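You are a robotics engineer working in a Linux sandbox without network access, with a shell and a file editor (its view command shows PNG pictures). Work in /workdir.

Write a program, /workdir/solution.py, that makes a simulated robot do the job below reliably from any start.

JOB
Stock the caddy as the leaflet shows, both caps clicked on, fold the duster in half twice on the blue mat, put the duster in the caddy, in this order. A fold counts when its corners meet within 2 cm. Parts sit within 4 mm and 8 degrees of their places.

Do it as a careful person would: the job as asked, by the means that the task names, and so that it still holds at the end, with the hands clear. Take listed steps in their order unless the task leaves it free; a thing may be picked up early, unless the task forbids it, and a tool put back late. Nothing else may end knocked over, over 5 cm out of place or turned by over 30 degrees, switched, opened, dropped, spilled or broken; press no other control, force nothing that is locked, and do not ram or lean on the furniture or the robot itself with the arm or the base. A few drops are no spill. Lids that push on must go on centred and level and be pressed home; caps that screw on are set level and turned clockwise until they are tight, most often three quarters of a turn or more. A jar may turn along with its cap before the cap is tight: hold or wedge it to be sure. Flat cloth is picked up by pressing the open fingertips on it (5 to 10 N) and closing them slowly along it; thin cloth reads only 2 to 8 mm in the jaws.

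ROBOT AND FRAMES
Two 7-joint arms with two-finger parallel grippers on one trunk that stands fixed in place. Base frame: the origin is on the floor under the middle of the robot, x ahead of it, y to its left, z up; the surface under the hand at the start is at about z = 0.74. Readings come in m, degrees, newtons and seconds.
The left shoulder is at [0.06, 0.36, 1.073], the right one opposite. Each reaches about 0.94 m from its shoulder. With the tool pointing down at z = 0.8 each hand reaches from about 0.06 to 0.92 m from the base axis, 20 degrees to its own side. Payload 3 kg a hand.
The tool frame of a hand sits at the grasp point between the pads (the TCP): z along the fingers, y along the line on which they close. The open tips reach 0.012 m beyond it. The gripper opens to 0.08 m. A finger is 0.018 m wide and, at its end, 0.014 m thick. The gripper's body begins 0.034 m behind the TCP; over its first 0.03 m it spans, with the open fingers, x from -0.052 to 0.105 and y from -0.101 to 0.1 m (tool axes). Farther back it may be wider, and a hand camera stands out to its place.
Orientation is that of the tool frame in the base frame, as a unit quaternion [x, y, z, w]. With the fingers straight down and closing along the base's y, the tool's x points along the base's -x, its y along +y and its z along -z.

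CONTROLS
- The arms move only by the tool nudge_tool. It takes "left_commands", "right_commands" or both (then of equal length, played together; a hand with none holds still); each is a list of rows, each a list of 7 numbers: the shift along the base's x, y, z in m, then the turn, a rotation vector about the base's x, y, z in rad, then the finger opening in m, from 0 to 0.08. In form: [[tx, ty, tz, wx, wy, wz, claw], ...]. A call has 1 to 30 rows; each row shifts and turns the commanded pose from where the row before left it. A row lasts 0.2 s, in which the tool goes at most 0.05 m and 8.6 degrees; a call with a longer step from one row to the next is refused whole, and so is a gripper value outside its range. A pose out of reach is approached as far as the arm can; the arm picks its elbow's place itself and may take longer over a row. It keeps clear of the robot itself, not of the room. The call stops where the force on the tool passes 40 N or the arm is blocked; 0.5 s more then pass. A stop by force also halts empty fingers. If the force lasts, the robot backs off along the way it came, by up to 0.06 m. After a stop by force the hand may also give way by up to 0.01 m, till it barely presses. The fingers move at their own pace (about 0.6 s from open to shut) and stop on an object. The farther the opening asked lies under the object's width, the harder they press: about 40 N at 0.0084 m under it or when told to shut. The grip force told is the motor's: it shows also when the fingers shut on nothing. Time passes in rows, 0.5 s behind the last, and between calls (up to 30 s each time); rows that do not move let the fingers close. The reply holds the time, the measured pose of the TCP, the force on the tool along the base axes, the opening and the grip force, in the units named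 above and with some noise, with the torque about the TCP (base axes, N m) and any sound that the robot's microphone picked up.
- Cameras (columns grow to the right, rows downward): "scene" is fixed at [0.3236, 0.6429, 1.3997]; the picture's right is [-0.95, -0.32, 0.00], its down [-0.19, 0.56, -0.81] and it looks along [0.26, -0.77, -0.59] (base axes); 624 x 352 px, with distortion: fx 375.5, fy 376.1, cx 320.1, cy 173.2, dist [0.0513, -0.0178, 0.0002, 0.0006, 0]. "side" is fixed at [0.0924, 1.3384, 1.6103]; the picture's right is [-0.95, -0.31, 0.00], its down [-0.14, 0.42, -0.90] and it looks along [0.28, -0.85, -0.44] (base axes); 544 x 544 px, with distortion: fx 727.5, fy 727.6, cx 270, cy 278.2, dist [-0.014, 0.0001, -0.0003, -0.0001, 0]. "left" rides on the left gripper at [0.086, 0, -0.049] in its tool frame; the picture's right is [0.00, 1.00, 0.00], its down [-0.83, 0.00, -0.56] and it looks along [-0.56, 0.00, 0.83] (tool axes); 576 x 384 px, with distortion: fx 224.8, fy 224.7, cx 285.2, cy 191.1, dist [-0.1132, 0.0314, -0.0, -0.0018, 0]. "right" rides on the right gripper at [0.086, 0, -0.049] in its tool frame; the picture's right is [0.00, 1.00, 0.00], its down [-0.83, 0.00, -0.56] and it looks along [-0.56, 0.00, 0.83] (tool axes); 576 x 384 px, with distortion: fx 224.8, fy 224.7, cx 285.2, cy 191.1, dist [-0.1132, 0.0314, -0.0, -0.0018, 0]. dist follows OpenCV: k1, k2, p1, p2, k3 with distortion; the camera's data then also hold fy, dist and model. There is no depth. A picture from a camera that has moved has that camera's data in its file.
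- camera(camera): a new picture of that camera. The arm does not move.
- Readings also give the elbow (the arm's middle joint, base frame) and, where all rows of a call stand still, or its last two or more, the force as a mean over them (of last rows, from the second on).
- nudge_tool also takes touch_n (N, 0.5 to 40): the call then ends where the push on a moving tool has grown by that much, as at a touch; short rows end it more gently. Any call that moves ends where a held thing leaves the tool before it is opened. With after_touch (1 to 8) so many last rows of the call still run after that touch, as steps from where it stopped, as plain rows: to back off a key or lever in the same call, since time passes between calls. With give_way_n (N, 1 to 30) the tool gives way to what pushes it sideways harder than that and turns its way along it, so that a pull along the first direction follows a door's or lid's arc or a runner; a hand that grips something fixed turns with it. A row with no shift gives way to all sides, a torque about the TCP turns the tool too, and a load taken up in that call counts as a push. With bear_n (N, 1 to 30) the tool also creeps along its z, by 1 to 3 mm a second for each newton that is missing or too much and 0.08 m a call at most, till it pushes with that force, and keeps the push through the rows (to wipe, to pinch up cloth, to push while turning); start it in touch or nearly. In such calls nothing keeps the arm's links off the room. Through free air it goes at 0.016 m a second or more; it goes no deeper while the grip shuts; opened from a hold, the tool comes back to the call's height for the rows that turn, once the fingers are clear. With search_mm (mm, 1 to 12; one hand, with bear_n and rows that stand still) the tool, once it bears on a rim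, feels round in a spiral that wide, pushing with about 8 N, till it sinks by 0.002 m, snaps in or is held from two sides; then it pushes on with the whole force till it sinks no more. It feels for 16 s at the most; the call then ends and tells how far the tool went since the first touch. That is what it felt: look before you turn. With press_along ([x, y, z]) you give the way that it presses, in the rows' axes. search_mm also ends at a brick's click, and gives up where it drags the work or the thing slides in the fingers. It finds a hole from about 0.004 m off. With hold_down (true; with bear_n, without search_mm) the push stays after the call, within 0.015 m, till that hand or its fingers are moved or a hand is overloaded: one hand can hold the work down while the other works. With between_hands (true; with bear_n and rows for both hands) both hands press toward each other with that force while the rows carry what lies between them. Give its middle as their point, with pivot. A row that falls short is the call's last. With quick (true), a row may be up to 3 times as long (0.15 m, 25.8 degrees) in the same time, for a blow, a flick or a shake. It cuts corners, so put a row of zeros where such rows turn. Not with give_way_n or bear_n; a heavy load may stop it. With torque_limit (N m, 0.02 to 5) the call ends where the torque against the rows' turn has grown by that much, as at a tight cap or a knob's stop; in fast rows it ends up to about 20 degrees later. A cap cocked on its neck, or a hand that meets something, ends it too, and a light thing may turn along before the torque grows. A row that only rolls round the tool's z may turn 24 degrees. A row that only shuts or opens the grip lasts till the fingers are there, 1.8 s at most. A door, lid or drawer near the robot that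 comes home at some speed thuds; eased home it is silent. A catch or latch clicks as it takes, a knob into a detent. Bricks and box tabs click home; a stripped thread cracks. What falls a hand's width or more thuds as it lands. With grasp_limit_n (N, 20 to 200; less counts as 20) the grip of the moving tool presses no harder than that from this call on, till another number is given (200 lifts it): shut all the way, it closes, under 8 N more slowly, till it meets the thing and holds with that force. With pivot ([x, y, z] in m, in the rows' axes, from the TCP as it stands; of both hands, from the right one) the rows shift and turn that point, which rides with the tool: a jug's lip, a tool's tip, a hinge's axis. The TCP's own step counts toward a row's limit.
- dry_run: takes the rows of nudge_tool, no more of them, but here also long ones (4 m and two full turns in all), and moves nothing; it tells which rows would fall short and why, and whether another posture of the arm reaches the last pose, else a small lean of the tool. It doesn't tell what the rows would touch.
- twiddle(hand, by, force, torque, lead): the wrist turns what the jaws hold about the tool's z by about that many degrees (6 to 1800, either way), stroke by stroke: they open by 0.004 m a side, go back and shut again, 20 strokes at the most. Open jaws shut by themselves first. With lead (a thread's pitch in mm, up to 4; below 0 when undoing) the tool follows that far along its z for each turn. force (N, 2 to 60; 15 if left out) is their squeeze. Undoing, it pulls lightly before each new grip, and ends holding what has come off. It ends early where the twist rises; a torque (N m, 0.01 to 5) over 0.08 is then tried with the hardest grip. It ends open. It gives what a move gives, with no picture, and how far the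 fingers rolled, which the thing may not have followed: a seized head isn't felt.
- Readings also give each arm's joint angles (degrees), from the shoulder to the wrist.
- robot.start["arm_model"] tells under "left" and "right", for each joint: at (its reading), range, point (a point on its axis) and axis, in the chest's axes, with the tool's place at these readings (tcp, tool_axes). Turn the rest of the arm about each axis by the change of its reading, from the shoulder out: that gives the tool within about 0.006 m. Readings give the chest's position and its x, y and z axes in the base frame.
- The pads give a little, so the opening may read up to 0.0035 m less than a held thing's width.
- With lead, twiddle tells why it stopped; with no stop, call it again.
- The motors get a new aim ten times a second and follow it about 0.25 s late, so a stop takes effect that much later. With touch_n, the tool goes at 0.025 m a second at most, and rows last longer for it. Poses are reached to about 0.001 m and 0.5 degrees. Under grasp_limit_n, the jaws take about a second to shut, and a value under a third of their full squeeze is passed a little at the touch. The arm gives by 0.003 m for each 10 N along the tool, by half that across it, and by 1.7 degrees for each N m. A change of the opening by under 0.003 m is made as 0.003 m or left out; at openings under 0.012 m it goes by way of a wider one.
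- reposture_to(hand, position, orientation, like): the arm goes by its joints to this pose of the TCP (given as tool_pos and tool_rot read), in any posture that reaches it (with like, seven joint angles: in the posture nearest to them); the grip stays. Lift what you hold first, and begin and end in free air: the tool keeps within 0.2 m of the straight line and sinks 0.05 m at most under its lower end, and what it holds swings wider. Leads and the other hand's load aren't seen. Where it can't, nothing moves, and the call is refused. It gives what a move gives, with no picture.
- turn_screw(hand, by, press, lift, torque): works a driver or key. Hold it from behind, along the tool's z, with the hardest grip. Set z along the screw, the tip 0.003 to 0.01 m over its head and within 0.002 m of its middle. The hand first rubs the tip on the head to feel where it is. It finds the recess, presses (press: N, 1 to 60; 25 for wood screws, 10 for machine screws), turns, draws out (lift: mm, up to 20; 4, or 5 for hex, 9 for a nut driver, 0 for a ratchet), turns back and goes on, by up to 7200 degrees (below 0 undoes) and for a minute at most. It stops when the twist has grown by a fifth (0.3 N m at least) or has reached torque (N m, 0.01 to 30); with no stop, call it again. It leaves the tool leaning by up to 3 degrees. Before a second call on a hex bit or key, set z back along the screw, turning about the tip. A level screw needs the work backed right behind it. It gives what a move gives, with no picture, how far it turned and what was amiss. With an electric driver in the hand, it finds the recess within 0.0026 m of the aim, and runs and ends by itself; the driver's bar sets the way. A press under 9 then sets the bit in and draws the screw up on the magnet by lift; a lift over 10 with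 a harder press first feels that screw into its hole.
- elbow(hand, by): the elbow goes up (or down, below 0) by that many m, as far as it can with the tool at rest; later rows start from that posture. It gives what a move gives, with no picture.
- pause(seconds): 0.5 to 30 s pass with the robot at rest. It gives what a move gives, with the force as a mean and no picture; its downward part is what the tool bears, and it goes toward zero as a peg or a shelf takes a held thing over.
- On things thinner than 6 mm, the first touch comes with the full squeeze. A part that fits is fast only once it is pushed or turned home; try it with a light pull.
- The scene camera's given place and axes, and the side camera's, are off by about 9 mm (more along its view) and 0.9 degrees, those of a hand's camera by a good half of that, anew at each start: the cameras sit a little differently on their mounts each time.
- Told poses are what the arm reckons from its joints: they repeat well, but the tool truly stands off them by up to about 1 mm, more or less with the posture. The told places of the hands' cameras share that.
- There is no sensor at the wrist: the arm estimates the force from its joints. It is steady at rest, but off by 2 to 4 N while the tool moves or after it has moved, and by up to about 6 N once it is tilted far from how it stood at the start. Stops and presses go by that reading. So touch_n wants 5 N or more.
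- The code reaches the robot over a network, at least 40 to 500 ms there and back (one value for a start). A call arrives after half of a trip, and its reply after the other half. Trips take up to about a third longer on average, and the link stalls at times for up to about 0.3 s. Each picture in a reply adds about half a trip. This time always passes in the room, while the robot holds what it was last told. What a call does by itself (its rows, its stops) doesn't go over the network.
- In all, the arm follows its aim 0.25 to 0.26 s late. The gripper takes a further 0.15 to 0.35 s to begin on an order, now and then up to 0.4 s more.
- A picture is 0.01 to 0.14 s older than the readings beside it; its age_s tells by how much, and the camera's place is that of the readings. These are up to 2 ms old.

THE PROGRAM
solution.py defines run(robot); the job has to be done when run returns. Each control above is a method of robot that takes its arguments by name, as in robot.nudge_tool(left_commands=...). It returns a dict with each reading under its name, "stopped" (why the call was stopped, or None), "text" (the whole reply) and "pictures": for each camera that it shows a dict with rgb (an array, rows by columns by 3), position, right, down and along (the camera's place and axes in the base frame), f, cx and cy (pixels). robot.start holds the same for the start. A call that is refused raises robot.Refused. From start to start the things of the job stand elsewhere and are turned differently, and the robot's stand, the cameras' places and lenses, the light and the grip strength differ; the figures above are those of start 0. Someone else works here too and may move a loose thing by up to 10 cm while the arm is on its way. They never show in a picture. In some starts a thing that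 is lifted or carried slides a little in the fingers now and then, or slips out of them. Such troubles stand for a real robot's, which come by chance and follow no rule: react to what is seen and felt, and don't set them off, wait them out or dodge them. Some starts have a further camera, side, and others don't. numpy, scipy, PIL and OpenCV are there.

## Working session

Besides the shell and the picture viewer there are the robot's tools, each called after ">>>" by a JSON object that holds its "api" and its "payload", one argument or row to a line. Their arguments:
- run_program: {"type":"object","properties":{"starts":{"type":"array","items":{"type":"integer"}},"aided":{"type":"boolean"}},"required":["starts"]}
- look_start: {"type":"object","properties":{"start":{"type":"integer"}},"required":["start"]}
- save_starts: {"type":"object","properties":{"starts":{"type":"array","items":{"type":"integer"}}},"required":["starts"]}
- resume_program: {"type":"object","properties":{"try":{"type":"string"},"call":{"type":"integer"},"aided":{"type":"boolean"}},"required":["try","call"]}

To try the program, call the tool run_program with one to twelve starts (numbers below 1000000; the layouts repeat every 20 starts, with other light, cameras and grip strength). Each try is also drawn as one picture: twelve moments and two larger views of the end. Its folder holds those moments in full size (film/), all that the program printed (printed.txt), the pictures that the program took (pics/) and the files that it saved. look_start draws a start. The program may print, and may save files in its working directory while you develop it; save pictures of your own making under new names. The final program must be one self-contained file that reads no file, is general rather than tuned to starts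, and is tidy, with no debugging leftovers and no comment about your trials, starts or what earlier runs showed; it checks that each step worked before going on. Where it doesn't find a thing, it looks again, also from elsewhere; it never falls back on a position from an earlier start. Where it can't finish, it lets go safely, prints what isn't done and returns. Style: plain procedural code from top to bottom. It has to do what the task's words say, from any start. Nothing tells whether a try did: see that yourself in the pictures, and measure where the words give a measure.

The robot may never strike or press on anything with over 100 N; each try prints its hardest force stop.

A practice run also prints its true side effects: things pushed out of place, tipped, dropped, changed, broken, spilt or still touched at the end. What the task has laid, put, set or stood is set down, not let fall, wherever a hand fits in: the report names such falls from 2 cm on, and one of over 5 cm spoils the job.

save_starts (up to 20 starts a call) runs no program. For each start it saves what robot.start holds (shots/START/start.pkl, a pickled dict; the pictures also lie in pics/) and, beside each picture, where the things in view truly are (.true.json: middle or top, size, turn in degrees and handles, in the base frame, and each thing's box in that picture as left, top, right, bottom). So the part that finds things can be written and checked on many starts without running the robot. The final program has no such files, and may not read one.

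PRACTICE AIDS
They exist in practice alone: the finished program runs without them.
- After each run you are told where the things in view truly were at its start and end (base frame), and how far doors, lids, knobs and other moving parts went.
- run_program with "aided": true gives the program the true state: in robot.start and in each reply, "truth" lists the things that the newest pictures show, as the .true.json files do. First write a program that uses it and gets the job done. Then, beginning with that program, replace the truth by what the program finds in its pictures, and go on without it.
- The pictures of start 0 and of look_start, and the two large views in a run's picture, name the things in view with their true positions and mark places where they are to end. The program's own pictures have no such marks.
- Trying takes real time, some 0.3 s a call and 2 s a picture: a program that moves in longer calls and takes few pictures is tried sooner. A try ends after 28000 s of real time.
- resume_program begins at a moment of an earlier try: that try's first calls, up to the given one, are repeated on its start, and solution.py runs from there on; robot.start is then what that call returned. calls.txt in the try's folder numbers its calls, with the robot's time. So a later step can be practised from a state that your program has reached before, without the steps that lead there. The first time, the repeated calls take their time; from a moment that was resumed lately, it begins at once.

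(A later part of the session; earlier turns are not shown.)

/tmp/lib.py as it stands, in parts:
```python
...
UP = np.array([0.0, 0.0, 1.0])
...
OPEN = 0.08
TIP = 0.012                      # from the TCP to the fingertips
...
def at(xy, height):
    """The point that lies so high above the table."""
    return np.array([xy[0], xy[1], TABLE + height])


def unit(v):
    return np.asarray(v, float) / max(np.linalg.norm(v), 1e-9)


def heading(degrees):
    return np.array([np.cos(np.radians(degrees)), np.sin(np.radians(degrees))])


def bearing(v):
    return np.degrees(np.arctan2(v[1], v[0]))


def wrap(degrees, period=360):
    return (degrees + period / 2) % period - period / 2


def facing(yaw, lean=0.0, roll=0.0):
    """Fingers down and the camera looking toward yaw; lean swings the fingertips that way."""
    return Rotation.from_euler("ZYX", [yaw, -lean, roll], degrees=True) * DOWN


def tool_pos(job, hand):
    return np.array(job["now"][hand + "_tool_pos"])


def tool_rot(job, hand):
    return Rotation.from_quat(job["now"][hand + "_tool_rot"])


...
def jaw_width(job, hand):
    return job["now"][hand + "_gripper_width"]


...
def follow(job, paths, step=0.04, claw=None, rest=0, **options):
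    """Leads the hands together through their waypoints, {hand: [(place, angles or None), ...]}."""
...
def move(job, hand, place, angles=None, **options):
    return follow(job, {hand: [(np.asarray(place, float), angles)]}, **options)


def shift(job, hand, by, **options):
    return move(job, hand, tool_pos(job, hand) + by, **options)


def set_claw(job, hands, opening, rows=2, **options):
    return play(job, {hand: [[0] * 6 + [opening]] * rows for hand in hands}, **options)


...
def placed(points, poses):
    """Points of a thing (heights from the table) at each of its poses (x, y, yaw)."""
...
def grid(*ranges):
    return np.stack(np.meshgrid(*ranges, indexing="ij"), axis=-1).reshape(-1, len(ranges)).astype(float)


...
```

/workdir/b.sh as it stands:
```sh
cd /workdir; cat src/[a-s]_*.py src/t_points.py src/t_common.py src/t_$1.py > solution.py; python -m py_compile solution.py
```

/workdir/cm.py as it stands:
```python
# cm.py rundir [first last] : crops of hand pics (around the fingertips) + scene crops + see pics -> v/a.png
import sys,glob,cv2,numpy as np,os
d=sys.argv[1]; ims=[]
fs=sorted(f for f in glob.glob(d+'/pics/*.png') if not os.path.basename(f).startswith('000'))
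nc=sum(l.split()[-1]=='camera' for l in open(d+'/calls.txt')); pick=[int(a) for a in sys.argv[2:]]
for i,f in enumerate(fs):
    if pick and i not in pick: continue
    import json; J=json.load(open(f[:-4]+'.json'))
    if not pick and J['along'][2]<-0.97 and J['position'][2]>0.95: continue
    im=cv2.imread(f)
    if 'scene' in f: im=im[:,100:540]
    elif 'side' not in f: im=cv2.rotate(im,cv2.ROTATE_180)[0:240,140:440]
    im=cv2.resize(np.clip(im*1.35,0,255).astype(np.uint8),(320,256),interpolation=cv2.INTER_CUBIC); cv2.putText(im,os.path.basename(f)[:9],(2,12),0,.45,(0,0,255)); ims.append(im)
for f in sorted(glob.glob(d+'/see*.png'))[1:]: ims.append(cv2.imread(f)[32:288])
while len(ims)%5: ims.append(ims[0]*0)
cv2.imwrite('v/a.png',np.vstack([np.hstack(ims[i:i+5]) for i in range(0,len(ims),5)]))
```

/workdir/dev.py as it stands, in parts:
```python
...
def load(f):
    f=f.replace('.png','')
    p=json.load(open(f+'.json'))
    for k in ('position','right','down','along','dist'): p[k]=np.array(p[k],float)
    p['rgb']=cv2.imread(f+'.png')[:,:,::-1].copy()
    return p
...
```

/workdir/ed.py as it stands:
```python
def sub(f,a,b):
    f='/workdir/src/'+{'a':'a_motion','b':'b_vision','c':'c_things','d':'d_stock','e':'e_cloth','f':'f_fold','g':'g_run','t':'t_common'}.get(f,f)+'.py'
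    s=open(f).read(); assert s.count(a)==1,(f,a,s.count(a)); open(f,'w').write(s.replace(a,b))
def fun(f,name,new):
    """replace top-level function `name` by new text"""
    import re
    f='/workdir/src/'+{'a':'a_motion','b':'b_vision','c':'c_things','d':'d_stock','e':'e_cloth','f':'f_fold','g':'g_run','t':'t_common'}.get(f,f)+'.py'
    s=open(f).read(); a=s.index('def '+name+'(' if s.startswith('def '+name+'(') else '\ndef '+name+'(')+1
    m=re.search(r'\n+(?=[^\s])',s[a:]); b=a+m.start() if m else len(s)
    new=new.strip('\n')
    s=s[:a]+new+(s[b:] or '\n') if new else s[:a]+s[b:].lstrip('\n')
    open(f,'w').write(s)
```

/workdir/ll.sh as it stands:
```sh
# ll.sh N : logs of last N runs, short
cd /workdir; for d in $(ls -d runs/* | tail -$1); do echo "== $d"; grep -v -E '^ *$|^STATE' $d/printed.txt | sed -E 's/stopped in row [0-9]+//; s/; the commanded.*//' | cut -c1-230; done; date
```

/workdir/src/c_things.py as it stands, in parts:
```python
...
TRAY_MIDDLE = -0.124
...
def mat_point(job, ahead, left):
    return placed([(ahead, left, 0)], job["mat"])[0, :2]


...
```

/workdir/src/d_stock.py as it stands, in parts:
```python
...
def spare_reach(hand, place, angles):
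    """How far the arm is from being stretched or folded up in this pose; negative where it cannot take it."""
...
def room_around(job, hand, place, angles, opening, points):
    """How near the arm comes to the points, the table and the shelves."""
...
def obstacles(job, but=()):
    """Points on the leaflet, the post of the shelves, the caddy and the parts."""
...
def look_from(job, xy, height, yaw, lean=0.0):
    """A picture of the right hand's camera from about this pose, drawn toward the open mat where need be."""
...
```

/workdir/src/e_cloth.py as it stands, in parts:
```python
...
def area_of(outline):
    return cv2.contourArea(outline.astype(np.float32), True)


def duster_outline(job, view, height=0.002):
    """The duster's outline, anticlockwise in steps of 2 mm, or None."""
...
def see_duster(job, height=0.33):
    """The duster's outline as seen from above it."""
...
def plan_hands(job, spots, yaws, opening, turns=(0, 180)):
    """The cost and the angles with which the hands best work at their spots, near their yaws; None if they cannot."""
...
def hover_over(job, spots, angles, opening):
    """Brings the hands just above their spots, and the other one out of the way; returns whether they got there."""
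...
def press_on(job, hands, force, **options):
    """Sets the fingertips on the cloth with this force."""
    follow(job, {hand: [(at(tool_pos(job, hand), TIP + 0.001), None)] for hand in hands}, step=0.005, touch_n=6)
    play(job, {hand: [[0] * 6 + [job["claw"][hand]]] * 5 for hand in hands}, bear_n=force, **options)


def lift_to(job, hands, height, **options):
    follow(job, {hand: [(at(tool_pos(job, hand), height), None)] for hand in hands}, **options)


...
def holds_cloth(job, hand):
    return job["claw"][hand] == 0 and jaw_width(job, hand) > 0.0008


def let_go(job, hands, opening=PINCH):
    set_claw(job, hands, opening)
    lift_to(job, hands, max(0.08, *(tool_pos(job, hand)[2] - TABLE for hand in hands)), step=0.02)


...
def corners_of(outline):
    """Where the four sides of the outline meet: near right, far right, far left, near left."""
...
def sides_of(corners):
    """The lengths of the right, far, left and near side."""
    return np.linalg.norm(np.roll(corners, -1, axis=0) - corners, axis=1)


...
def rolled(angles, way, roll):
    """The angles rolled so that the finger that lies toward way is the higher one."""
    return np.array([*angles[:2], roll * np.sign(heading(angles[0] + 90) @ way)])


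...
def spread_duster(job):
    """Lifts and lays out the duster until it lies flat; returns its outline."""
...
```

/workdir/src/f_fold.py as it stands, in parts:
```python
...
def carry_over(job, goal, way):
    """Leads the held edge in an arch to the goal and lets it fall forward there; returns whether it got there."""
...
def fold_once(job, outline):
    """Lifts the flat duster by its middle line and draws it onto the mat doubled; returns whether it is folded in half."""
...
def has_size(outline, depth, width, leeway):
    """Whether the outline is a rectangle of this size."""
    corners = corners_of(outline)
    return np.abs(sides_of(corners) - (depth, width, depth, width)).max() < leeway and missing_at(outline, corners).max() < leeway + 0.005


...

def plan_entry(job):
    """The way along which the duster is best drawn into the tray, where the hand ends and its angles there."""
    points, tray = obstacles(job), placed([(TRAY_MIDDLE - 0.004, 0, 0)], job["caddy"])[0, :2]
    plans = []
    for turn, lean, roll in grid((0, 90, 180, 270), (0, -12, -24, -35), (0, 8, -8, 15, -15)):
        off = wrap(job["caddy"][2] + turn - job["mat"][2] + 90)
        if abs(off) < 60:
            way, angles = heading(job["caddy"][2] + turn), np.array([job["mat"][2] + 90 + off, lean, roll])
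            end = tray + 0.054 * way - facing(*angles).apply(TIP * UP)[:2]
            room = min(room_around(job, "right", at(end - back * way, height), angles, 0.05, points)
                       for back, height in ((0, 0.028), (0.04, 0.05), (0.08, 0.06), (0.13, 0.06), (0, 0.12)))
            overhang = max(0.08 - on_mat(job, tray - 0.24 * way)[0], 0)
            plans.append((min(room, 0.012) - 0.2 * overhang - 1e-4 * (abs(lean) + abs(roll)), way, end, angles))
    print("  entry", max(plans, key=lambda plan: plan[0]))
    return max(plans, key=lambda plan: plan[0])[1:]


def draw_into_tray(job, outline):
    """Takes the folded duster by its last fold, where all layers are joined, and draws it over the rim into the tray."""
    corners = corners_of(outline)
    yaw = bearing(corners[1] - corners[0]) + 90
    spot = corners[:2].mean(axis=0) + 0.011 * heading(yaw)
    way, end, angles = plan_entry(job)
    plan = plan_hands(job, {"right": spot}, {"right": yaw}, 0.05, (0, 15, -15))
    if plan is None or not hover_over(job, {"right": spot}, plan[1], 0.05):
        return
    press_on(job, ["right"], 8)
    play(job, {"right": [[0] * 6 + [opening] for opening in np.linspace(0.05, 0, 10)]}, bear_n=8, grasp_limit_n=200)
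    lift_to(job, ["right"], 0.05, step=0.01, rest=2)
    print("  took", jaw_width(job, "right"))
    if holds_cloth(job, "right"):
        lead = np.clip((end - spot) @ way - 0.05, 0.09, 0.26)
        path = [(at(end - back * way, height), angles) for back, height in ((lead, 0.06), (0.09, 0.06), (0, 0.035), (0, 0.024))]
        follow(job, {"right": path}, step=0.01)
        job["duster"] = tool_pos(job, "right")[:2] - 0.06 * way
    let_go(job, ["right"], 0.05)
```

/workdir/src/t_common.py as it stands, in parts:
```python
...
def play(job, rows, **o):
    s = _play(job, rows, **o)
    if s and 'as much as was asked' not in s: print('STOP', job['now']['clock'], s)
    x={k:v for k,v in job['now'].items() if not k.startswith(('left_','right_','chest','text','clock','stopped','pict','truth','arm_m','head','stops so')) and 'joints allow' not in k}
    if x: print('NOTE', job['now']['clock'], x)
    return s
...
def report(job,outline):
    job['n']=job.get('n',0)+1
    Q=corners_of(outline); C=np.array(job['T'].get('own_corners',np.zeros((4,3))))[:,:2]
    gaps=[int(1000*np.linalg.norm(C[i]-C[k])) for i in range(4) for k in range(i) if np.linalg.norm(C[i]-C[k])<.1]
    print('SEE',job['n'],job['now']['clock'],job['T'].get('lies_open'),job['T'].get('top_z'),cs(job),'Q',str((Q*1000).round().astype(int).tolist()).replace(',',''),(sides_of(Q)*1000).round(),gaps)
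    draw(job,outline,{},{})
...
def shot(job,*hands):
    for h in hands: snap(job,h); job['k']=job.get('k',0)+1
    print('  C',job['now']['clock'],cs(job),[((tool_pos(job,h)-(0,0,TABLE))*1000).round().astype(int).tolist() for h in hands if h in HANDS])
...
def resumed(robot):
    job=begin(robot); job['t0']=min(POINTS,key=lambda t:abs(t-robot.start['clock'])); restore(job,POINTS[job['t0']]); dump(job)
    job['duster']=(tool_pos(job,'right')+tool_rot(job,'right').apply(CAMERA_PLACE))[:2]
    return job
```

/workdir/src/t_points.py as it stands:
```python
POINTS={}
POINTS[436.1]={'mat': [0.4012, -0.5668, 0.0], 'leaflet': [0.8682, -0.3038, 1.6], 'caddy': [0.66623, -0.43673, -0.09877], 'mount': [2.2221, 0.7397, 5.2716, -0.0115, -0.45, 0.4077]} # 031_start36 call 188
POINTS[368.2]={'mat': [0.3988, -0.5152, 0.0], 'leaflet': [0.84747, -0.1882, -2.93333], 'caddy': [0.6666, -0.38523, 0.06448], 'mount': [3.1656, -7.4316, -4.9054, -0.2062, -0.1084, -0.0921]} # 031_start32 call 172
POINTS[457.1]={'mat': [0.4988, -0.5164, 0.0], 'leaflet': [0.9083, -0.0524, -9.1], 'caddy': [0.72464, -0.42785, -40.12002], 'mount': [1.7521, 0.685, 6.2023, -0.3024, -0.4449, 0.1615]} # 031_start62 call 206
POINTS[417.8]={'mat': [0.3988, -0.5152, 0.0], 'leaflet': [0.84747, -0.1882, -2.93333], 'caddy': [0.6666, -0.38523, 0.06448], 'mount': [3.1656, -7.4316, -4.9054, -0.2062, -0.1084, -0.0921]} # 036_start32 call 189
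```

```bash
cd /workdir && cp -r src src_bak2 && python - <<'E'
import json,glob
f=sorted(glob.glob('shots/0/pics/*right*.true.json')+glob.glob('shots/0/*right*.true.json'))[0]
J=json.load(open(f))
J=J if isinstance(J,list) else J.get('things',J)
for t in J:
    if 'dust' in t['name'] or 'caddy' in t['name']: print(t)
E
grep -v '^ *$' runs/027*/printed.txt | cut -c1-200 | tail -12; grep -v '^ *$' runs/036*/printed.txt | cut -c1-230 | tail -12
```

```text
{'name': 'dusting brush', 'centre': [0.543, -0.12, 0.777], 'size': [0.024, 0.024, 0.075], 'yaw': 13.0, 'tilt': 0, 'foot_top_z': [0.74, 0.815], 'box': [414, 171, 445, 202]}
{'name': 'duster', 'centre': [0.535, -0.015, 0.761], 'corners': [[0.604, 0.065, 0.741], [0.52, 0.063, 0.761], [0.501, -0.079, 0.779], [0.554, -0.106, 0.741]], 'top_z': 0.801, 'own_corners': [[0.499, -0.024, 0.741], [0.554, -0.106, 0.741], [0.501, -0.079, 0.779], [0.604, 0.065, 0.741]], 'lies_open': 0.18, 'box': [427, 153, 519, 208]}
{'name': 'caddy', 'top': [0.542, -0.386, 0.744], 'size': [0.178, 0.178], 'yaw': -90.0}
{'name': 'caddy', 'centre': [0.574, -0.386, 0.752], 'size': [0.184, 0.248, 0.024], 'yaw': -90.0, 'tilt': 0, 'foot_top_z': [0.74, 0.764], 'box': [223, 127, 338, 242]}
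  C 727.0 (442 52 10) (477 80 3) (447 55 11) (447 59 7) [[514, 14, 18]]
  C 738.1 (443 52 10) (475 81 1) (447 55 11) (448 59 7) [[568, 12, 17]]
SEE 3 748.4 area 0.0192 [0.14  0.153] 0.26 0.767 (443 52 10) (475 80 1) (448 55 11) (448 59 7)
 Q [[445, -77], [585, -71], [581, 56], [444, 83]] [141. 126. 140. 160.] gaps [42, 5, 36, 8, 34, 3]
  z 0.0158 0.0197 f 8.0 13.7 [-0.33, -0.11, 0.01] w 0.0034 0.0034
  C 765.0 (440 53 11) (470 78 4) (448 50 9) (445 67 7) [[513, -25, 54]]
  C 767.5 (453 -5 25) (486 -11 7) (454 16 50) (459 -11 3) [[513, -25, 140]]
  C 773.2 (489 -360 4) (532 -345 3) (505 -315 20) (506 -340 8) [[559, -358, 112]]
  C 776.5 (487 -353 17) (532 -352 4) (488 -363 26) (505 -334 6) [[562, -432, 70]]
  C 779.5 (486 -403 14) (527 -390 10) (487 -414 10) (501 -385 24) [[561, -492, 30]]
SEE 4 791.1 area 0.0202 [0.142 0.152] 0.26 0.787 (485 -402 12) (527 -390 10) (487 -413 10) (501 -385 23)
 Q [[485, -533], [623, -526], [627, -382], [486, -380]] [138. 143. 141. 154.] gaps [43, 11, 46, 23, 26, 31]
SEE 1 369.6 0.96 0.755 (438 -113 15) (704 -115 1) (704 158 1) (451 154 1) Q [[435 -118] [709 -112] [706 160] [448 155]] [274. 272. 258. 274.] []
  pinched 395.1 [0.0026, 0.0026]
  C 400.2 (333 -107 27) (342 -107 28) (355 159 31) (349 158 30) [[349, -96, 160]]
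SEE 2 417.8 0.5 0.756 (493 -111 16) (496 -109 12) (500 163 7) (498 159 15) Q [[489 -116] [626 -117] [626 160] [490 162]] [137. 277. 136. 278.] [3, 4]
True
  scooped 0.0035
  C 444.3 (499 111 53) (510 96 46) (501 160 8) (498 154 15) [[557, 112, 32]]
SEE 3 457.6 0.26 0.769 (495 153 8) (500 138 12) (500 162 4) (495 155 6) Q [[489 12] [628 22] [626 159] [492 159]] [140. 137. 134. 147.] [15, 10, 23, 2, 17, 8]
SEE 4 495.7 0.27 0.765 (498 163 6) (496 147 8) (503 168 2) (497 162 4) Q [[489 23] [627 23] [633 159] [494 165]] [138. 137. 139. 143.] [16, 7, 22, 1, 15, 8]
short 0.013267665823205207
SEE 5 511.7 0.27 0.765 (500 174 6) (497 159 8) (505 179 2) (498 174 5) Q [[485 34] [623 28] [634 163] [496 178]] [137. 136. 139. 144.] [15, 7, 21, 2, 15, 8]
True
```

```bash
cd /workdir && python - <<'E'
from ed import *
fun('f','drag_top','')
fun('f','scoop','''
def scoop_poses(edge, inward, angles, depth, thick):
    """The hand's places, angles and openings while one finger stays on the cloth and the other comes to it from beyond the edge."""
    poses = []
    for opening in np.linspace(depth + 0.008, 0.004, 11):
        roll = min(np.degrees(thick / (opening + 0.014)), 1800 * thick)
        poses.append((at(edge + (depth - opening / 2) * inward, -opening / 2 * np.radians(roll)), rolled(angles, inward, roll), opening))
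    return poses


def rows_through(poses):
    return [[*(after[0] - before[0]), *(facing(*after[1]) * facing(*before[1]).inv()).as_rotvec(), after[2]]
            for before, after in zip(poses, poses[1:])]


def scoop(job, poses):
    """One finger holds the cloth down while the other pushes all layers of its edge up against it."""
    place, angles, opening = poses[0]
    if not hover_over(job, {"right": place[:2]}, {"right": angles}, opening):
        return False
    press_on(job, ["right"], 8)
    play(job, {"right": rows_through(poses[:1] * 3 + poses) + [[0] * 7]}, bear_n=8, grasp_limit_n=200)
    shot(job, "right")
    lift_to(job, ["right"], 0.05, step=0.015, rest=3)
    print("  scooped", jaw_width(job, "right"))
    return holds_cloth(job, "right")
''')
fun('f','fold_again','''
def fold_again(job, outline):
    """Lays the right end of the once folded duster on its left end; returns whether it is folded in four."""
    corners = corners_of(outline)
    right, left = corners[:2].mean(axis=0), corners[2:].mean(axis=0)
    way, half = unit(left - right), sides_of(corners).sum() / 6
    plan = plan_hands(job, {"right": right + 0.03 * way}, {"right": bearing(way) - 90}, OPEN)
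    done = plan is not None and scoop(job, scoop_poses(right, way, plan[1]["right"], 0.045, 0.0028)) and carry_over(job, left - 0.045 * way, way)
    let_go(job, ["right"])
    job["duster"] = left - half / 2 * way
    return done and has_size(see_duster(job), half, half, 0.03)
''')
E
cat > src/t_x.py <<'E'

DEPTH=0.03
def run(robot):
    job = resumed(robot)
    o=see_duster(job)
    if area_of(o)>0.028: fold_again(job,o)
    corners = corners_of(job['outline'])
    yaw = bearing(corners[1] - corners[0]); inward=heading(yaw+90); edge=corners[:2].mean(axis=0)
    poses=scoop_poses(edge,inward,np.array([yaw,0,0]),DEPTH,0.0055)
    if scoop(job,poses):
        shot(job,'right')
        tray=placed([(TRAY_MIDDLE - 0.004, 0, 0)], job["caddy"])[0, :2]; way=heading(job['caddy'][2]-90); end=tray+(0.062-DEPTH)*way
        back=scoop_poses(end+DEPTH*way,-way,np.array([job['caddy'][2],0,0]),DEPTH,0.0055)[::-1]; angles=back[0][1]
        lead = np.clip((end - edge) @ way - 0.05, 0.09, 0.26)
        for b,h in ((lead, 0.055), (0.09, 0.055), (0, 0.035)):
            move(job,'right',at(end-b*way,h),angles,step=0.01); shot(job,'right')
        press_on(job,['right'],6); shot(job,'right')
        play(job,{'right':rows_through(back[:1]+back[:-1:3])},bear_n=6); shot(job,'right')
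        lift_to(job,['right'],0.1,step=0.02)
        job['duster']=tray
    v=look_from(job,job['duster']+(-0.02,0.06),0.2,-30); job['view']=v; report(job,duster_outline(job,v,0.008))
    print(' '*2500)
E
sh b.sh x
```

```text
(no output)
```

>>> {"api": "resume_program", "payload": {
  "try": "036_start32",
  "call": 189,
  "aided": true
}}

```text
start 32: the program ran to its end; ended at 503 s after 46 calls; force stops 0; side effects: none; picture: runs/042_start32/film.png
truly, at the start (base frame, m): screen spray middle [0.782, -0.19, 0.788], turned 114.0 degrees; swab tube middle [0.744, -0.261, 0.775], turned 0.0 degrees; dusting brush middle [0.618, -0.209, 0.777], turned -145.0 degrees; key cleaner middle [0.692, -0.209, 0.78], turned -97.0 degrees; spray cap middle [0.57, -0.254, 0.753], turned 174.0 degrees; tube cap middle [0.556, -0.19, 0.748], turned 156.0 degrees; duster middle [0.58, -0.037, 0.766], its own corners [[0.546, -0.063, 0.741], [0.614, -0.098, 0.741], [0.587, -0.128, 0.741], [0.601, 0.038, 0.741]], 16% lying open; blue mat top [0.747, -0.158, 0.74], turned -90.0 degrees; caddy top [0.542, -0.386, 0.744], turned -90.0 degrees; caddy middle [0.574, -0.386, 0.752], turned -90.0 degrees; postal box lid flap middle [0.602, 0.3, 0.741], turned to 0.0 degrees (shut 90.0, open 0.0); keyboard middle [0.29, -0.708, 1.044], turned 180.0 degrees; postal box left lid wing middle [0.714, 0.394, 0.741], turned to 0.0 degrees (shut 90.0, open 0.0); postal box lid middle [0.602, 0.397, 0.741], turned to 0.0 degrees (shut 90.0, open 0.0)
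truly, at the end (base frame, m): screen spray middle [0.667, -0.32, 0.792], turned 112.0 degrees; swab tube middle [0.667, -0.37, 0.779], turned 61.0 degrees; dusting brush middle [0.666, -0.415, 0.781], turned -15.0 degrees; key cleaner middle [0.666, -0.457, 0.784], turned -67.0 degrees; spray cap middle [0.667, -0.32, 0.831], turned -177.0 degrees; tube cap middle [0.667, -0.37, 0.815], turned -17.0 degrees; duster middle [0.544, -0.364, 0.75], its own corners [[0.492, -0.296, 0.769], [0.495, -0.307, 0.762], [0.495, -0.291, 0.77], [0.49, -0.295, 0.767]], 25% lying open; blue mat top [0.747, -0.158, 0.74], turned -90.0 degrees; caddy top [0.542, -0.386, 0.744], turned -90.0 degrees; caddy middle [0.574, -0.386, 0.752], turned -90.0 degrees; postal box right lid wing middle [0.49, 0.394, 0.741], turned to 0.0 degrees (shut 90.0, open 0.0); postal box right back ear middle [0.48, 0.5, 0.741], turned to 0.0 degrees (shut 90.0, open 0.0); postal box lid middle [0.602, 0.397, 0.741], turned to 0.0 degrees (shut 90.0, open 0.0); postal box back wall middle [0.602, 0.499, 0.741], turned to -0.0 degrees (shut 90.0, open 0.0); postal box right side middle [0.48, 0.607, 0.741], turned to 0.0 degrees (shut 90.0, open 0.0); postal box lid flap middle [0.602, 0.3, 0.741], turned to 0.0 degrees (shut 90.0, open 0.0)
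truly, parts that move: postal box lid flap turns from 90 (shut) to 0 (open) degrees: 0 at the start, 0 to 0 on the way, 0 at the end; postal box left lid wing turns from 90 (shut) to 0 (open) degrees: 0 at the start, 0 to 0 on the way, 0 at the end; postal box lid turns from 90 (shut) to 0 (open) degrees: 0 at the start, 0 to 0 on the way, 0 at the end; postal box right lid wing turns from 90 (shut) to 0 (open) degrees: 0 at the start, 0 to 0 on the way, 0 at the end; postal box right back ear turns from 90 (shut) to 0 (open) degrees: 0 at the start, 0 to 0 on the way, 0 at the end; postal box back wall turns from 90 (shut) to 0 (open) degrees: -0 at the start, -0 to -0 on the way, -0 at the end; postal box right side turns from 90 (shut) to 0 (open) degrees: 0 at the start, 0 to 0 on the way, 0 at the end; postal box left back ear turns from 90 (shut) to 0 (open) degrees: 0 at the start, 0 to 0 on the way, 0 at the end
```

```bash
cd /workdir && sh ll.sh 1; python cm.py runs/042*
```

```text
== runs/042_start32
SEE 1 419.2 0.5 0.756 (493 -111 16) (496 -109 12) (500 163 7) (498 159 15) Q [[490 -115] [626 -118] [626 160] [490 162]] [136. 278. 136. 278.] [3, 4]
  C 440.6 (504 -108 23) (513 -101 17) (500 163 8) (497 157 14) [[558, -73, 14]]
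  scooped 0.0035
  C 445.8 (494 108 45) (513 101 46) (500 163 6) (498 157 14) [[558, 121, 32]]
SEE 2 464.3 0.26 0.768 (495 161 8) (499 146 10) (500 164 4) (495 158 6) Q [[488 21] [628 24] [626 159] [492 162]] [140. 135. 134. 142.] [15, 5, 18, 3, 12, 7]
  C 481.0 (494 167 8) (498 153 10) (499 170 4) (493 165 7) [[559, 51, 17]]
  scooped 0.0042
  C 482.9 (496 164 10) (500 149 11) (500 168 5) (495 162 8) [[558, 51, 47]]
  C 487.8 (492 -38 9) (495 -54 11) (497 -35 5) (491 -40 8) [[539, -157, 55]]
  C 491.8 (492 -205 8) (494 -221 11) (496 -201 4) (490 -206 7) [[540, -327, 56]]
  C 494.5 (492 -296 29) (496 -307 22) (495 -290 30) (490 -295 27) [[539, -417, 35]]
  C 497.5 (492 -296 29) (496 -307 22) (495 -291 30) (490 -295 27) [[538, -417, 28]]
  C 498.9 (492 -296 29) (495 -307 22) (495 -291 30) (490 -295 27) [[539, -432, 24]]
SEE 3 503.0 0.25 0.77 (492 -296 29) (495 -307 22) (495 -291 30) (490 -295 27) Q [[464 -431] [604 -445] [630 -301] [489 -294]] [141. 147. 142. 139.] [11, 5, 16, 2, 13, 6]
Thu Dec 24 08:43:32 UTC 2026
```

View /workdir/v/a.png

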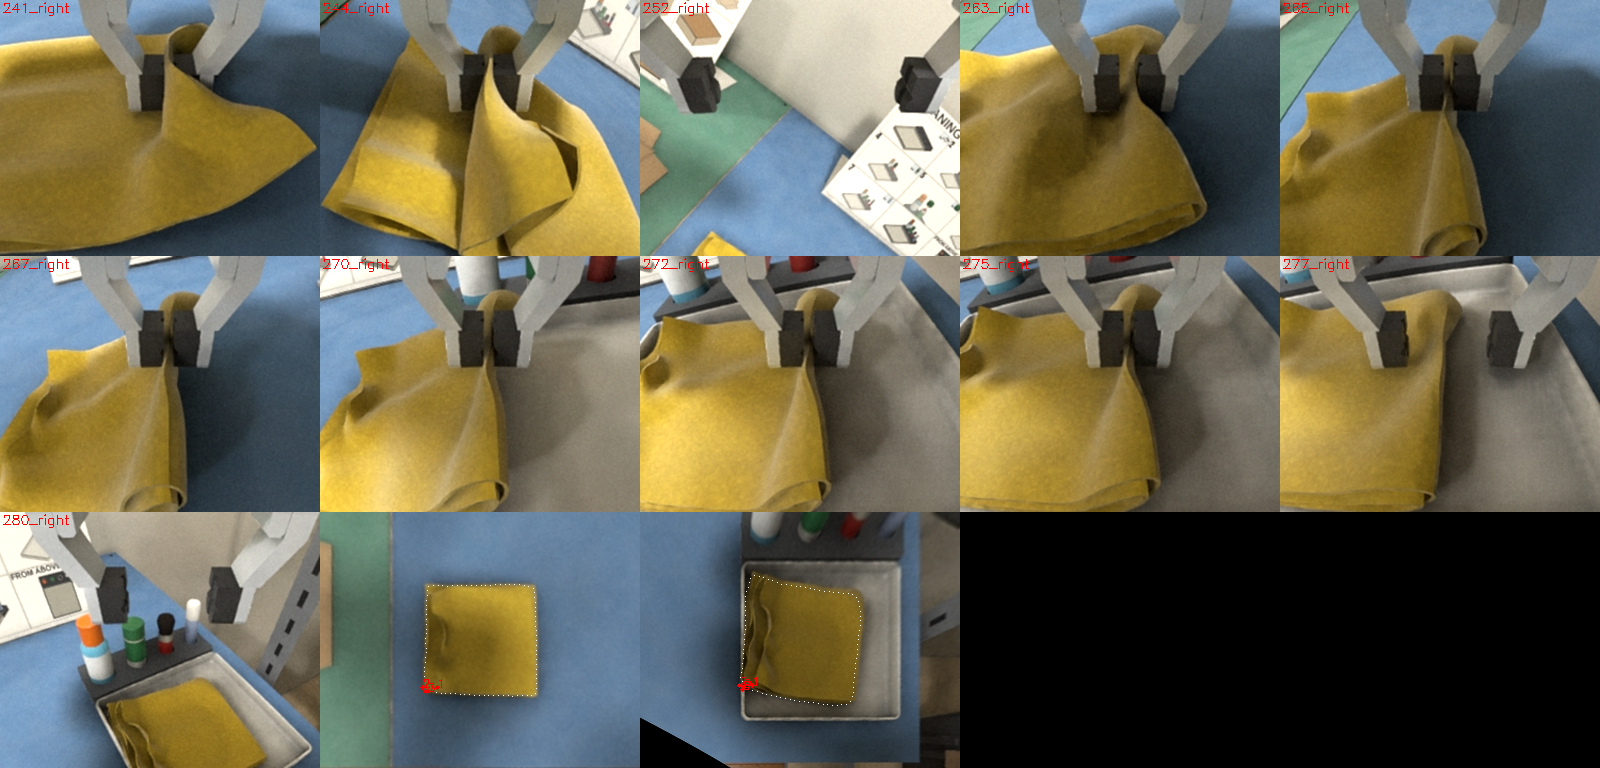

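```bash
cd /workdir
python - <<'E'
from ed import *
sub('f','left - 0.045 * way','left - 0.036 * way')
E
cat > src/t_x.py <<'E'

DEPTH=0.04
def tray_look(job):
    v=look_from(job,job['duster']+(-0.02,0.06),0.2,-30); job['view']=v; o=duster_outline(job,v,0.008); report(job,o); return o
def run(robot):
    job = resumed(robot)
    o=see_duster(job)
    if area_of(o)>0.028: fold_again(job,o)
    corners = corners_of(job['outline'])
    yaw = bearing(corners[1] - corners[0]); inward=heading(yaw+90); edge=corners[:2].mean(axis=0)
    poses=scoop_poses(edge,inward,np.array([yaw,0,0]),DEPTH,0.0055)
    if scoop(job,poses):
        shot(job,'right')
        tray=placed([(TRAY_MIDDLE - 0.004, 0, 0)], job["caddy"])[0, :2]; way=heading(job['caddy'][2]-90); end=tray
        angles=np.array([job['caddy'][2],0,0])
        lead = np.clip((end - edge) @ way - 0.05, 0.09, 0.26)
        for b,h in ((lead, 0.055), (0.06, 0.055), (0, 0.035),(0,0.028)):
            move(job,'right',at(end-b*way,h),angles,step=0.01)
        shot(job,'right')
        let_go(job,['right'],0.024)
        job['duster']=tray
        o=tray_look(job); m=corners_of(o).mean(0); by=tray-m; print(by)
        hover_over(job,{'right':m+0.02*way},{'right':np.array([-90,0,0])},0.05)
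        press_on(job,['right'],4)
        play(job, {"right": [[*by / 10, 0, 0, 0, 0, 0.05]] * 10}, bear_n=4); shot(job,'right')
        lift_to(job, ["right"], 0.07, step=0.02)
    tray_look(job)
    print(' '*2500)
E
sh b.sh x
```

```text
(no output)
```

>>> {"api": "resume_program", "payload": {
  "try": "036_start32",
  "call": 189,
  "aided": true
}}

```text
start 32: the program ran to its end; ended at 519 s after 51 calls; force stops 0; side effects: none; picture: runs/043_start32/film.png
truly, at the start (base frame, m): screen spray middle [0.782, -0.19, 0.788], turned 114.0 degrees; swab tube middle [0.744, -0.261, 0.775], turned 0.0 degrees; dusting brush middle [0.618, -0.209, 0.777], turned -145.0 degrees; key cleaner middle [0.692, -0.209, 0.78], turned -97.0 degrees; spray cap middle [0.57, -0.254, 0.753], turned 174.0 degrees; tube cap middle [0.556, -0.19, 0.748], turned 156.0 degrees; duster middle [0.58, -0.037, 0.766], its own corners [[0.546, -0.063, 0.741], [0.614, -0.098, 0.741], [0.587, -0.128, 0.741], [0.601, 0.038, 0.741]], 16% lying open; blue mat top [0.747, -0.158, 0.74], turned -90.0 degrees; caddy top [0.542, -0.386, 0.744], turned -90.0 degrees; caddy middle [0.574, -0.386, 0.752], turned -90.0 degrees; postal box lid flap middle [0.602, 0.3, 0.741], turned to 0.0 degrees (shut 90.0, open 0.0); keyboard middle [0.29, -0.708, 1.044], turned 180.0 degrees; postal box left lid wing middle [0.714, 0.394, 0.741], turned to 0.0 degrees (shut 90.0, open 0.0); postal box lid middle [0.602, 0.397, 0.741], turned to 0.0 degrees (shut 90.0, open 0.0)
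truly, at the end (base frame, m): screen spray middle [0.667, -0.32, 0.792], turned 112.0 degrees; swab tube middle [0.667, -0.37, 0.779], turned 61.0 degrees; dusting brush middle [0.666, -0.415, 0.781], turned -15.0 degrees; key cleaner middle [0.666, -0.457, 0.784], turned -67.0 degrees; spray cap middle [0.667, -0.32, 0.831], turned -177.0 degrees; tube cap middle [0.667, -0.37, 0.815], turned -17.0 degrees; duster middle [0.538, -0.362, 0.751], its own corners [[0.482, -0.301, 0.767], [0.479, -0.323, 0.757], [0.486, -0.284, 0.776], [0.48, -0.292, 0.771]], 27% lying open; blue mat top [0.747, -0.158, 0.74], turned -90.0 degrees; caddy top [0.542, -0.386, 0.744], turned -90.0 degrees; caddy middle [0.574, -0.386, 0.752], turned -90.0 degrees; postal box right lid wing middle [0.49, 0.394, 0.741], turned to 0.0 degrees (shut 90.0, open 0.0); postal box right back ear middle [0.48, 0.5, 0.741], turned to 0.0 degrees (shut 90.0, open 0.0); postal box lid middle [0.602, 0.397, 0.741], turned to 0.0 degrees (shut 90.0, open 0.0); postal box back wall middle [0.602, 0.499, 0.741], turned to -0.0 degrees (shut 90.0, open 0.0); postal box right side middle [0.48, 0.607, 0.741], turned to 0.0 degrees (shut 90.0, open 0.0); postal box lid flap middle [0.602, 0.3, 0.741], turned to 0.0 degrees (shut 90.0, open 0.0)
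truly, parts that move: postal box lid flap turns from 90 (shut) to 0 (open) degrees: 0 at the start, 0 to 0 on the way, 0 at the end; postal box left lid wing turns from 90 (shut) to 0 (open) degrees: 0 at the start, 0 to 0 on the way, 0 at the end; postal box lid turns from 90 (shut) to 0 (open) degrees: 0 at the start, 0 to 0 on the way, 0 at the end; postal box right lid wing turns from 90 (shut) to 0 (open) degrees: 0 at the start, 0 to 0 on the way, 0 at the end; postal box right back ear turns from 90 (shut) to 0 (open) degrees: 0 at the start, 0 to 0 on the way, 0 at the end; postal box back wall turns from 90 (shut) to 0 (open) degrees: -0 at the start, -0 to -0 on the way, -0 at the end; postal box right side turns from 90 (shut) to 0 (open) degrees: 0 at the start, 0 to 0 on the way, 0 at the end; postal box left back ear turns from 90 (shut) to 0 (open) degrees: 0 at the start, 0 to 0 on the way, 0 at the end
```

```bash
cd /workdir && sh ll.sh 1; python cm.py runs/043*
```

```text
== runs/043_start32
SEE 1 419.2 0.5 0.756 (493 -111 16) (496 -109 12) (500 163 7) (498 159 15) Q [[490 -115] [626 -118] [626 160] [490 162]] [136. 278. 136. 278.] [3, 4]
  C 440.7 (508 -94 37) (512 -95 24) (500 163 8) (498 158 14) [[558, -73, 14]]
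  scooped 0.0035
  C 446.0 (503 122 57) (513 106 46) (500 163 7) (499 158 15) [[558, 130, 32]]
SEE 2 465.4 0.25 0.767 (495 169 2) (497 154 8) (500 164 3) (494 159 3) Q [[489 26] [628 32] [627 167] [490 171]] [139. 135. 137. 145.] [15, 7, 10, 10, 5, 7]
  C 482.3 (493 176 2) (495 162 8) (498 173 1) (492 167 2) [[557, 68, 15]]
  scooped 0.0038
  C 484.2 (493 172 4) (496 157 8) (498 172 2) (492 165 3) [[557, 68, 47]]
  C 496.1 (481 -283 28) (484 -297 29) (486 -275 30) (479 -284 27) [[539, -386, 28]]
SEE 3 502.5 0.25 0.781 (481 -283 29) (484 -297 29) (486 -276 31) (479 -284 28) Q [[465 -421] [614 -424] [614 -285] [483 -273]] [150. 140. 132. 148.] [14, 8, 21, 2, 13, 10]
[-0.00528471 -0.0345837 ]
  C 513.8 (482 -302 27) (479 -324 17) (486 -284 36) (480 -292 32) [[539, -405, 20]]
SEE 4 518.6 0.27 0.776 (482 -301 27) (479 -323 17) (486 -284 36) (480 -292 31) Q [[461 -435] [603 -436] [617 -292] [481 -281]] [142. 145. 136. 155.] [22, 17, 39, 9, 31, 10]
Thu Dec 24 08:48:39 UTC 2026
```

View /workdir/v/a.png

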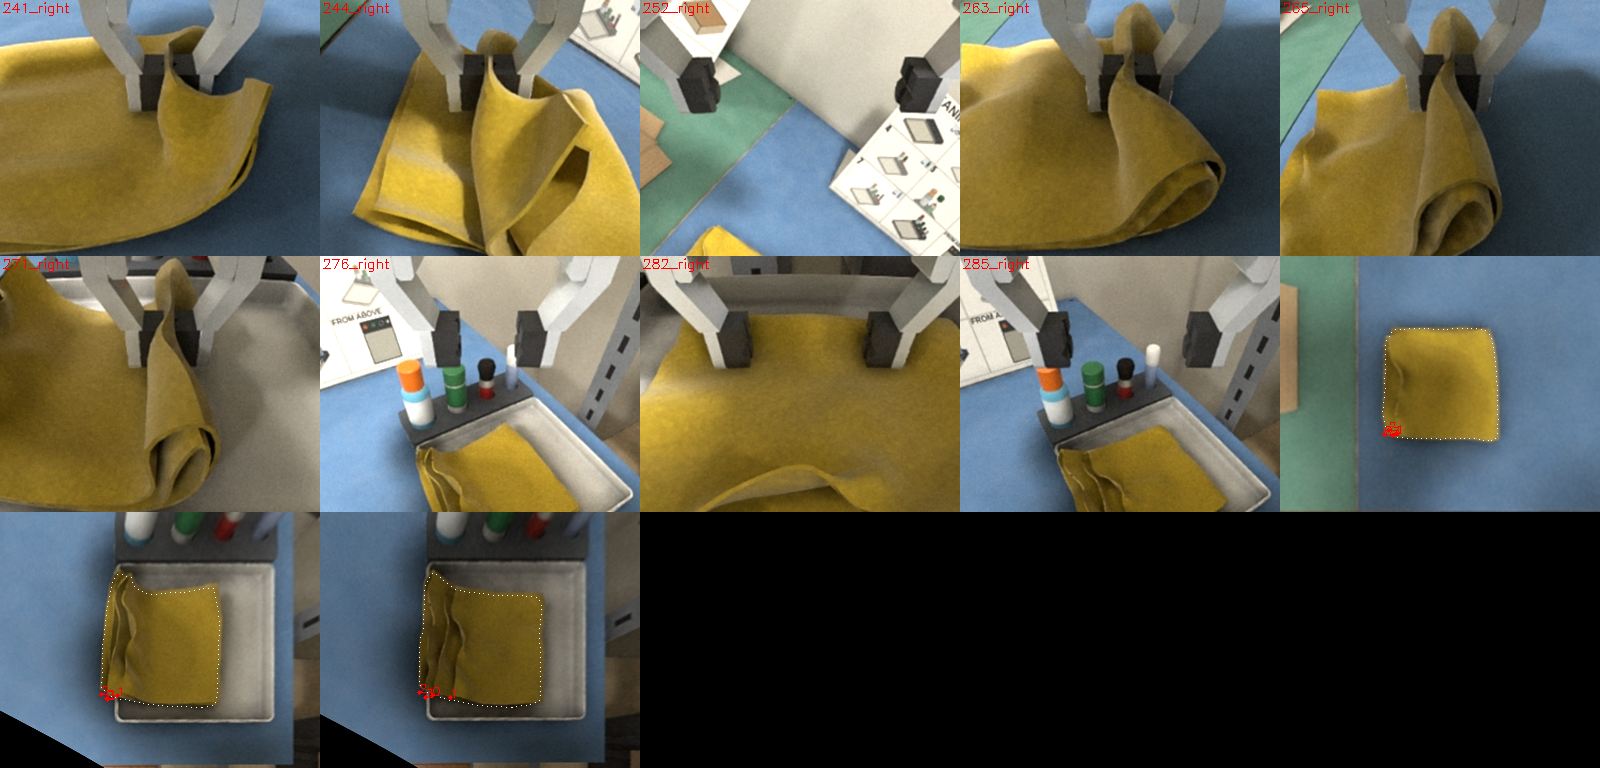

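```bash
cd /workdir
python - <<'E'
from ed import *
fun('f','plan_entry','''
def tray_middle(job):
    return placed([(TRAY_MIDDLE, 0, 0)], job["caddy"])[0, :2]


def plan_entry(job):
    """The way, along the block, on which the duster is drawn into the tray, where the hand ends and its angles there."""
    points, tray = obstacles(job), tray_middle(job)
    way = heading(job["caddy"][2] + 90)
    way = way * np.sign(way @ (tray - mat_point(job, 0.35, 0.4)))
    yaw, plans = wrap(bearing(way) + 90), []
    for beyond, lean, roll in grid((0.04, 0.034, 0.028), (0, 10, 20, -10, -20), (0, 6, 12, 18)):
        angles = rolled((yaw, lean), way, roll)
        end = tray + beyond * way - facing(*angles).apply(TIP * UP)[:2]
        places = [at(end - back * way, height) for back, height in ((0, 0.03), (0.05, 0.06), (0.17, 0.06), (0.02, 0.12))]
        room = min(min(room_around(job, "right", place, angles, 0.024, points), spare_reach("right", place, angles)) for place in places)
        plans.append((min(room, 0.012) + 0.5 * beyond - 1e-4 * (abs(lean) + roll), way, end, angles))
    print("  entry", max(plans, key=lambda plan: plan[0]))
    return max(plans, key=lambda plan: plan[0])[1:]
''')
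fun('f','draw_into_tray','''
def draw_into_tray(job, outline):
    """Takes the folded duster by its last fold and draws it over the rim into the tray; returns whether it was held all the way."""
    corners = corners_of(outline)
    fold, yaw = corners[:2].mean(axis=0), bearing(corners[1] - corners[0])
    way, end, angles = plan_entry(job)
    plan = plan_hands(job, {"right": fold}, {"right": yaw}, OPEN, (0,))
    done = plan is not None and scoop(job, fold, heading(yaw + 90), plan[1]["right"], 0.04, 0.0055)
    if done:
        start, start_angles = tool_pos(job, "right")[:2], plan[1]["right"]
        lead = end - np.clip((end - start) @ way - 0.1, 0.17, 0.26) * way
        bend = lead + 0.4 * (start - lead) - 0.4 * max((start - lead) @ way, 0) * way
        path = [(at(bend, 0.055), start_angles), (at(lead, 0.06), (start_angles + angles) / 2), (at(end - 0.1 * way, 0.065), angles),
                (at(end - 0.04 * way, 0.06), angles), (at(end, 0.045), angles), (at(end, 0.03), angles)]
        follow(job, {"right": path}, step=0.01)
        shot(job, "right")
        done = holds_cloth(job, "right")
        job["duster"] = tray_middle(job)
    back_off(job)
    return done
''')
fun('f','scoop_poses',''); fun('f','rows_through','')
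fun('f','scoop','''
def scoop(job, edge, inward, angles, depth, thick):
    """One finger holds the cloth down while the other pushes all layers of its edge up against it."""
    def pose(opening):
        roll = np.degrees(thick / max(opening + 0.014, 0.032))
        return at(edge + (depth - opening / 2) * inward, -opening / 2 * np.radians(roll)), rolled(angles, inward, roll)

    openings = np.linspace(depth + 0.008, 0.004, 11)
    poses = [pose(opening) for opening in openings]
    if not hover_over(job, {"right": poses[0][0][:2]}, {"right": poses[0][1]}, openings[0]):
        return False
    press_on(job, ["right"], 8)
    rows = [[*(after[0] - before[0]), *(facing(*after[1]) * facing(*before[1]).inv()).as_rotvec(), opening]
            for before, after, opening in zip(poses, poses[1:], openings[1:])]
    play(job, {"right": [[0] * 6 + [openings[0]]] * 3 + rows + [[0] * 7]}, bear_n=8, grasp_limit_n=200)
    lift_to(job, ["right"], 0.055, step=0.015, rest=3)
    print("  scooped", jaw_width(job, "right"))
    return holds_cloth(job, "right")
''')
fun('f','carry_over','''
def back_off(job):
    """Lets go of the cloth with the right hand and draws the fingers straight out of it."""
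    set_claw(job, ["right"], 0.024)
    shift(job, "right", tool_rot(job, "right").apply(-0.07 * UP), step=0.015)
''')
fun('f','fold_again','''
def fold_again(job, outline):
    """Lays the right end of the once folded duster on its left end; returns whether it is folded in four."""
    corners = corners_of(outline)
    right, left = corners[:2].mean(axis=0), corners[2:].mean(axis=0)
    way, half = unit(left - right), sides_of(corners).sum() / 6
    plan = plan_hands(job, {"right": right + 0.03 * way}, {"right": bearing(way) - 90}, OPEN)
    done = plan is not None and scoop(job, right, way, plan[1]["right"], 0.045, 0.0028)
    if done:
        start, goal, path = tool_pos(job, "right")[:2], left - 0.036 * way, []
        for k, height, roll in ((0.25, 0.068, 0), (0.55, 0.096, -8), (0.82, 0.063, -18), (1, 0.021, -25)):
            angles = rolled(plan[1]["right"], way, roll)
            path.append((at(start + k * (goal - start), height) - facing(*angles).apply(TIP * UP), angles))
        follow(job, {"right": path}, step=0.02)
        done = holds_cloth(job, "right")
        job["duster"] = left - half / 2 * way
    back_off(job)
    return done and has_size(see_duster(job), half, half, 0.03)
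''')
fun('t','cloth','''
def tray_look(job):
    v=look_from(job,job['duster']+(-0.02,0.06),0.2,-30); job['view']=v; o=duster_outline(job,v,0.008); report(job,o); return o
def cloth(job,tries=3,need=1):
    for _ in range(tries):
        ok=fold_once(job,spread_duster(job)); print('FOLD1',ok)
        if ok and fold_again(job,job['outline']):
            print('FOLD2'); need-=1
            if need>0 and _<tries-1: continue
            print(draw_into_tray(job,job['outline']))
            tray_look(job); print('END'); return
''')
E
cat > src/t_x.py <<'E'

def run(robot):
    job = resumed(robot)
    o=see_duster(job)
    if area_of(o)>0.05: print(fold_once(job,o))
    if area_of(job['outline'])>0.028: print(fold_again(job,job['outline']))
    print(draw_into_tray(job,job['outline']))
    tray_look(job)
    print(' '*2500)
E
sh b.sh x
```

```text
(no output)
```

>>> {"api": "resume_program", "payload": {
  "try": "036_start32",
  "call": 189,
  "aided": true
}}

```text
start 32: the program ran to its end; ended at 504 s after 33 calls; force stops 0; side effects: none; picture: runs/044_start32/film.png
truly, at the start (base frame, m): screen spray middle [0.782, -0.19, 0.788], turned 114.0 degrees; swab tube middle [0.744, -0.261, 0.775], turned 0.0 degrees; dusting brush middle [0.618, -0.209, 0.777], turned -145.0 degrees; key cleaner middle [0.692, -0.209, 0.78], turned -97.0 degrees; spray cap middle [0.57, -0.254, 0.753], turned 174.0 degrees; tube cap middle [0.556, -0.19, 0.748], turned 156.0 degrees; duster middle [0.58, -0.037, 0.766], its own corners [[0.546, -0.063, 0.741], [0.614, -0.098, 0.741], [0.587, -0.128, 0.741], [0.601, 0.038, 0.741]], 16% lying open; blue mat top [0.747, -0.158, 0.74], turned -90.0 degrees; caddy top [0.542, -0.386, 0.744], turned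 -90.0 degrees; caddy middle [0.574, -0.386, 0.752], turned -90.0 degrees; postal box lid flap middle [0.602, 0.3, 0.741], turned to 0.0 degrees (shut 90.0, open 0.0); keyboard middle [0.29, -0.708, 1.044], turned 180.0 degrees; postal box left lid wing middle [0.714, 0.394, 0.741], turned to 0.0 degrees (shut 90.0, open 0.0); postal box lid middle [0.602, 0.397, 0.741], turned to 0.0 degrees (shut 90.0, open 0.0)
truly, at the end (base frame, m): screen spray middle [0.667, -0.32, 0.792], turned 112.0 degrees; swab tube middle [0.667, -0.37, 0.779], turned 61.0 degrees; dusting brush middle [0.666, -0.415, 0.781], turned -15.0 degrees; key cleaner middle [0.666, -0.457, 0.784], turned -67.0 degrees; spray cap middle [0.667, -0.32, 0.831], turned -177.0 degrees; tube cap middle [0.667, -0.37, 0.815], turned -17.0 degrees; duster middle [0.542, -0.386, 0.75], its own corners [[0.482, -0.317, 0.751], [0.483, -0.332, 0.753], [0.485, -0.311, 0.749], [0.479, -0.32, 0.75]], 25% lying open; blue mat top [0.747, -0.158, 0.74], turned -90.0 degrees; caddy top [0.542, -0.386, 0.744], turned -90.0 degrees; caddy middle [0.574, -0.386, 0.752], turned -90.0 degrees; postal box right lid wing middle [0.49, 0.394, 0.741], turned to 0.0 degrees (shut 90.0, open 0.0); postal box right back ear middle [0.48, 0.5, 0.741], turned to 0.0 degrees (shut 90.0, open 0.0); postal box lid middle [0.602, 0.397, 0.741], turned to 0.0 degrees (shut 90.0, open 0.0); postal box back wall middle [0.602, 0.499, 0.741], turned to -0.0 degrees (shut 90.0, open 0.0); postal box right side middle [0.48, 0.607, 0.741], turned to 0.0 degrees (shut 90.0, open 0.0); postal box lid flap middle [0.602, 0.3, 0.741], turned to 0.0 degrees (shut 90.0, open 0.0)
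truly, parts that move: postal box lid flap turns from 90 (shut) to 0 (open) degrees: 0 at the start, 0 to 0 on the way, 0 at the end; postal box left lid wing turns from 90 (shut) to 0 (open) degrees: 0 at the start, 0 to 0 on the way, 0 at the end; postal box lid turns from 90 (shut) to 0 (open) degrees: 0 at the start, 0 to 0 on the way, 0 at the end; postal box right lid wing turns from 90 (shut) to 0 (open) degrees: 0 at the start, 0 to 0 on the way, 0 at the end; postal box right back ear turns from 90 (shut) to 0 (open) degrees: 0 at the start, 0 to 0 on the way, 0 at the end; postal box back wall turns from 90 (shut) to 0 (open) degrees: -0 at the start, -0 to -0 on the way, -0 at the end; postal box right side turns from 90 (shut) to 0 (open) degrees: 0 at the start, 0 to 0 on the way, 0 at the end; postal box left back ear turns from 90 (shut) to 0 (open) degrees: 0 at the start, 0 to 0 on the way, 0 at the end
```

```bash
cd /workdir && sh ll.sh 1; python cm.py runs/044*
```

```text
== runs/044_start32
SEE 1 419.2 0.5 0.756 (493 -111 16) (496 -109 12) (500 163 7) (498 159 15) Q [[489 -115] [626 -118] [626 160] [490 162]] [137. 278. 135. 278.] [3, 4]
  scooped 0.0034
SEE 2 462.4 0.25 0.768 (497 172 1) (499 157 8) (500 164 3) (494 158 5) Q [[489 27] [628 32] [628 169] [492 173]] [139. 137. 136. 146.] [15, 8, 7, 14, 5, 8]
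True
  entry (np.float64(0.032), array([ 0.00112539, -0.99999937]), array([ 0.54264509, -0.42536952]), array([ 0.06448,  0.     , -0.     ]))
  scooped 0.0043
  C 498.0 (482 -317 11) (484 -332 13) (485 -311 8) (479 -320 10) [[542, -424, 30]]
True
SEE 3 503.4 0.25 0.771 (482 -317 11) (483 -332 13) (485 -311 9) (479 -320 10) Q [[473 -461] [617 -465] [615 -316] [479 -309]] [144. 149. 137. 152.] [15, 6, 21, 4, 12, 10]
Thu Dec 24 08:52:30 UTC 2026
```

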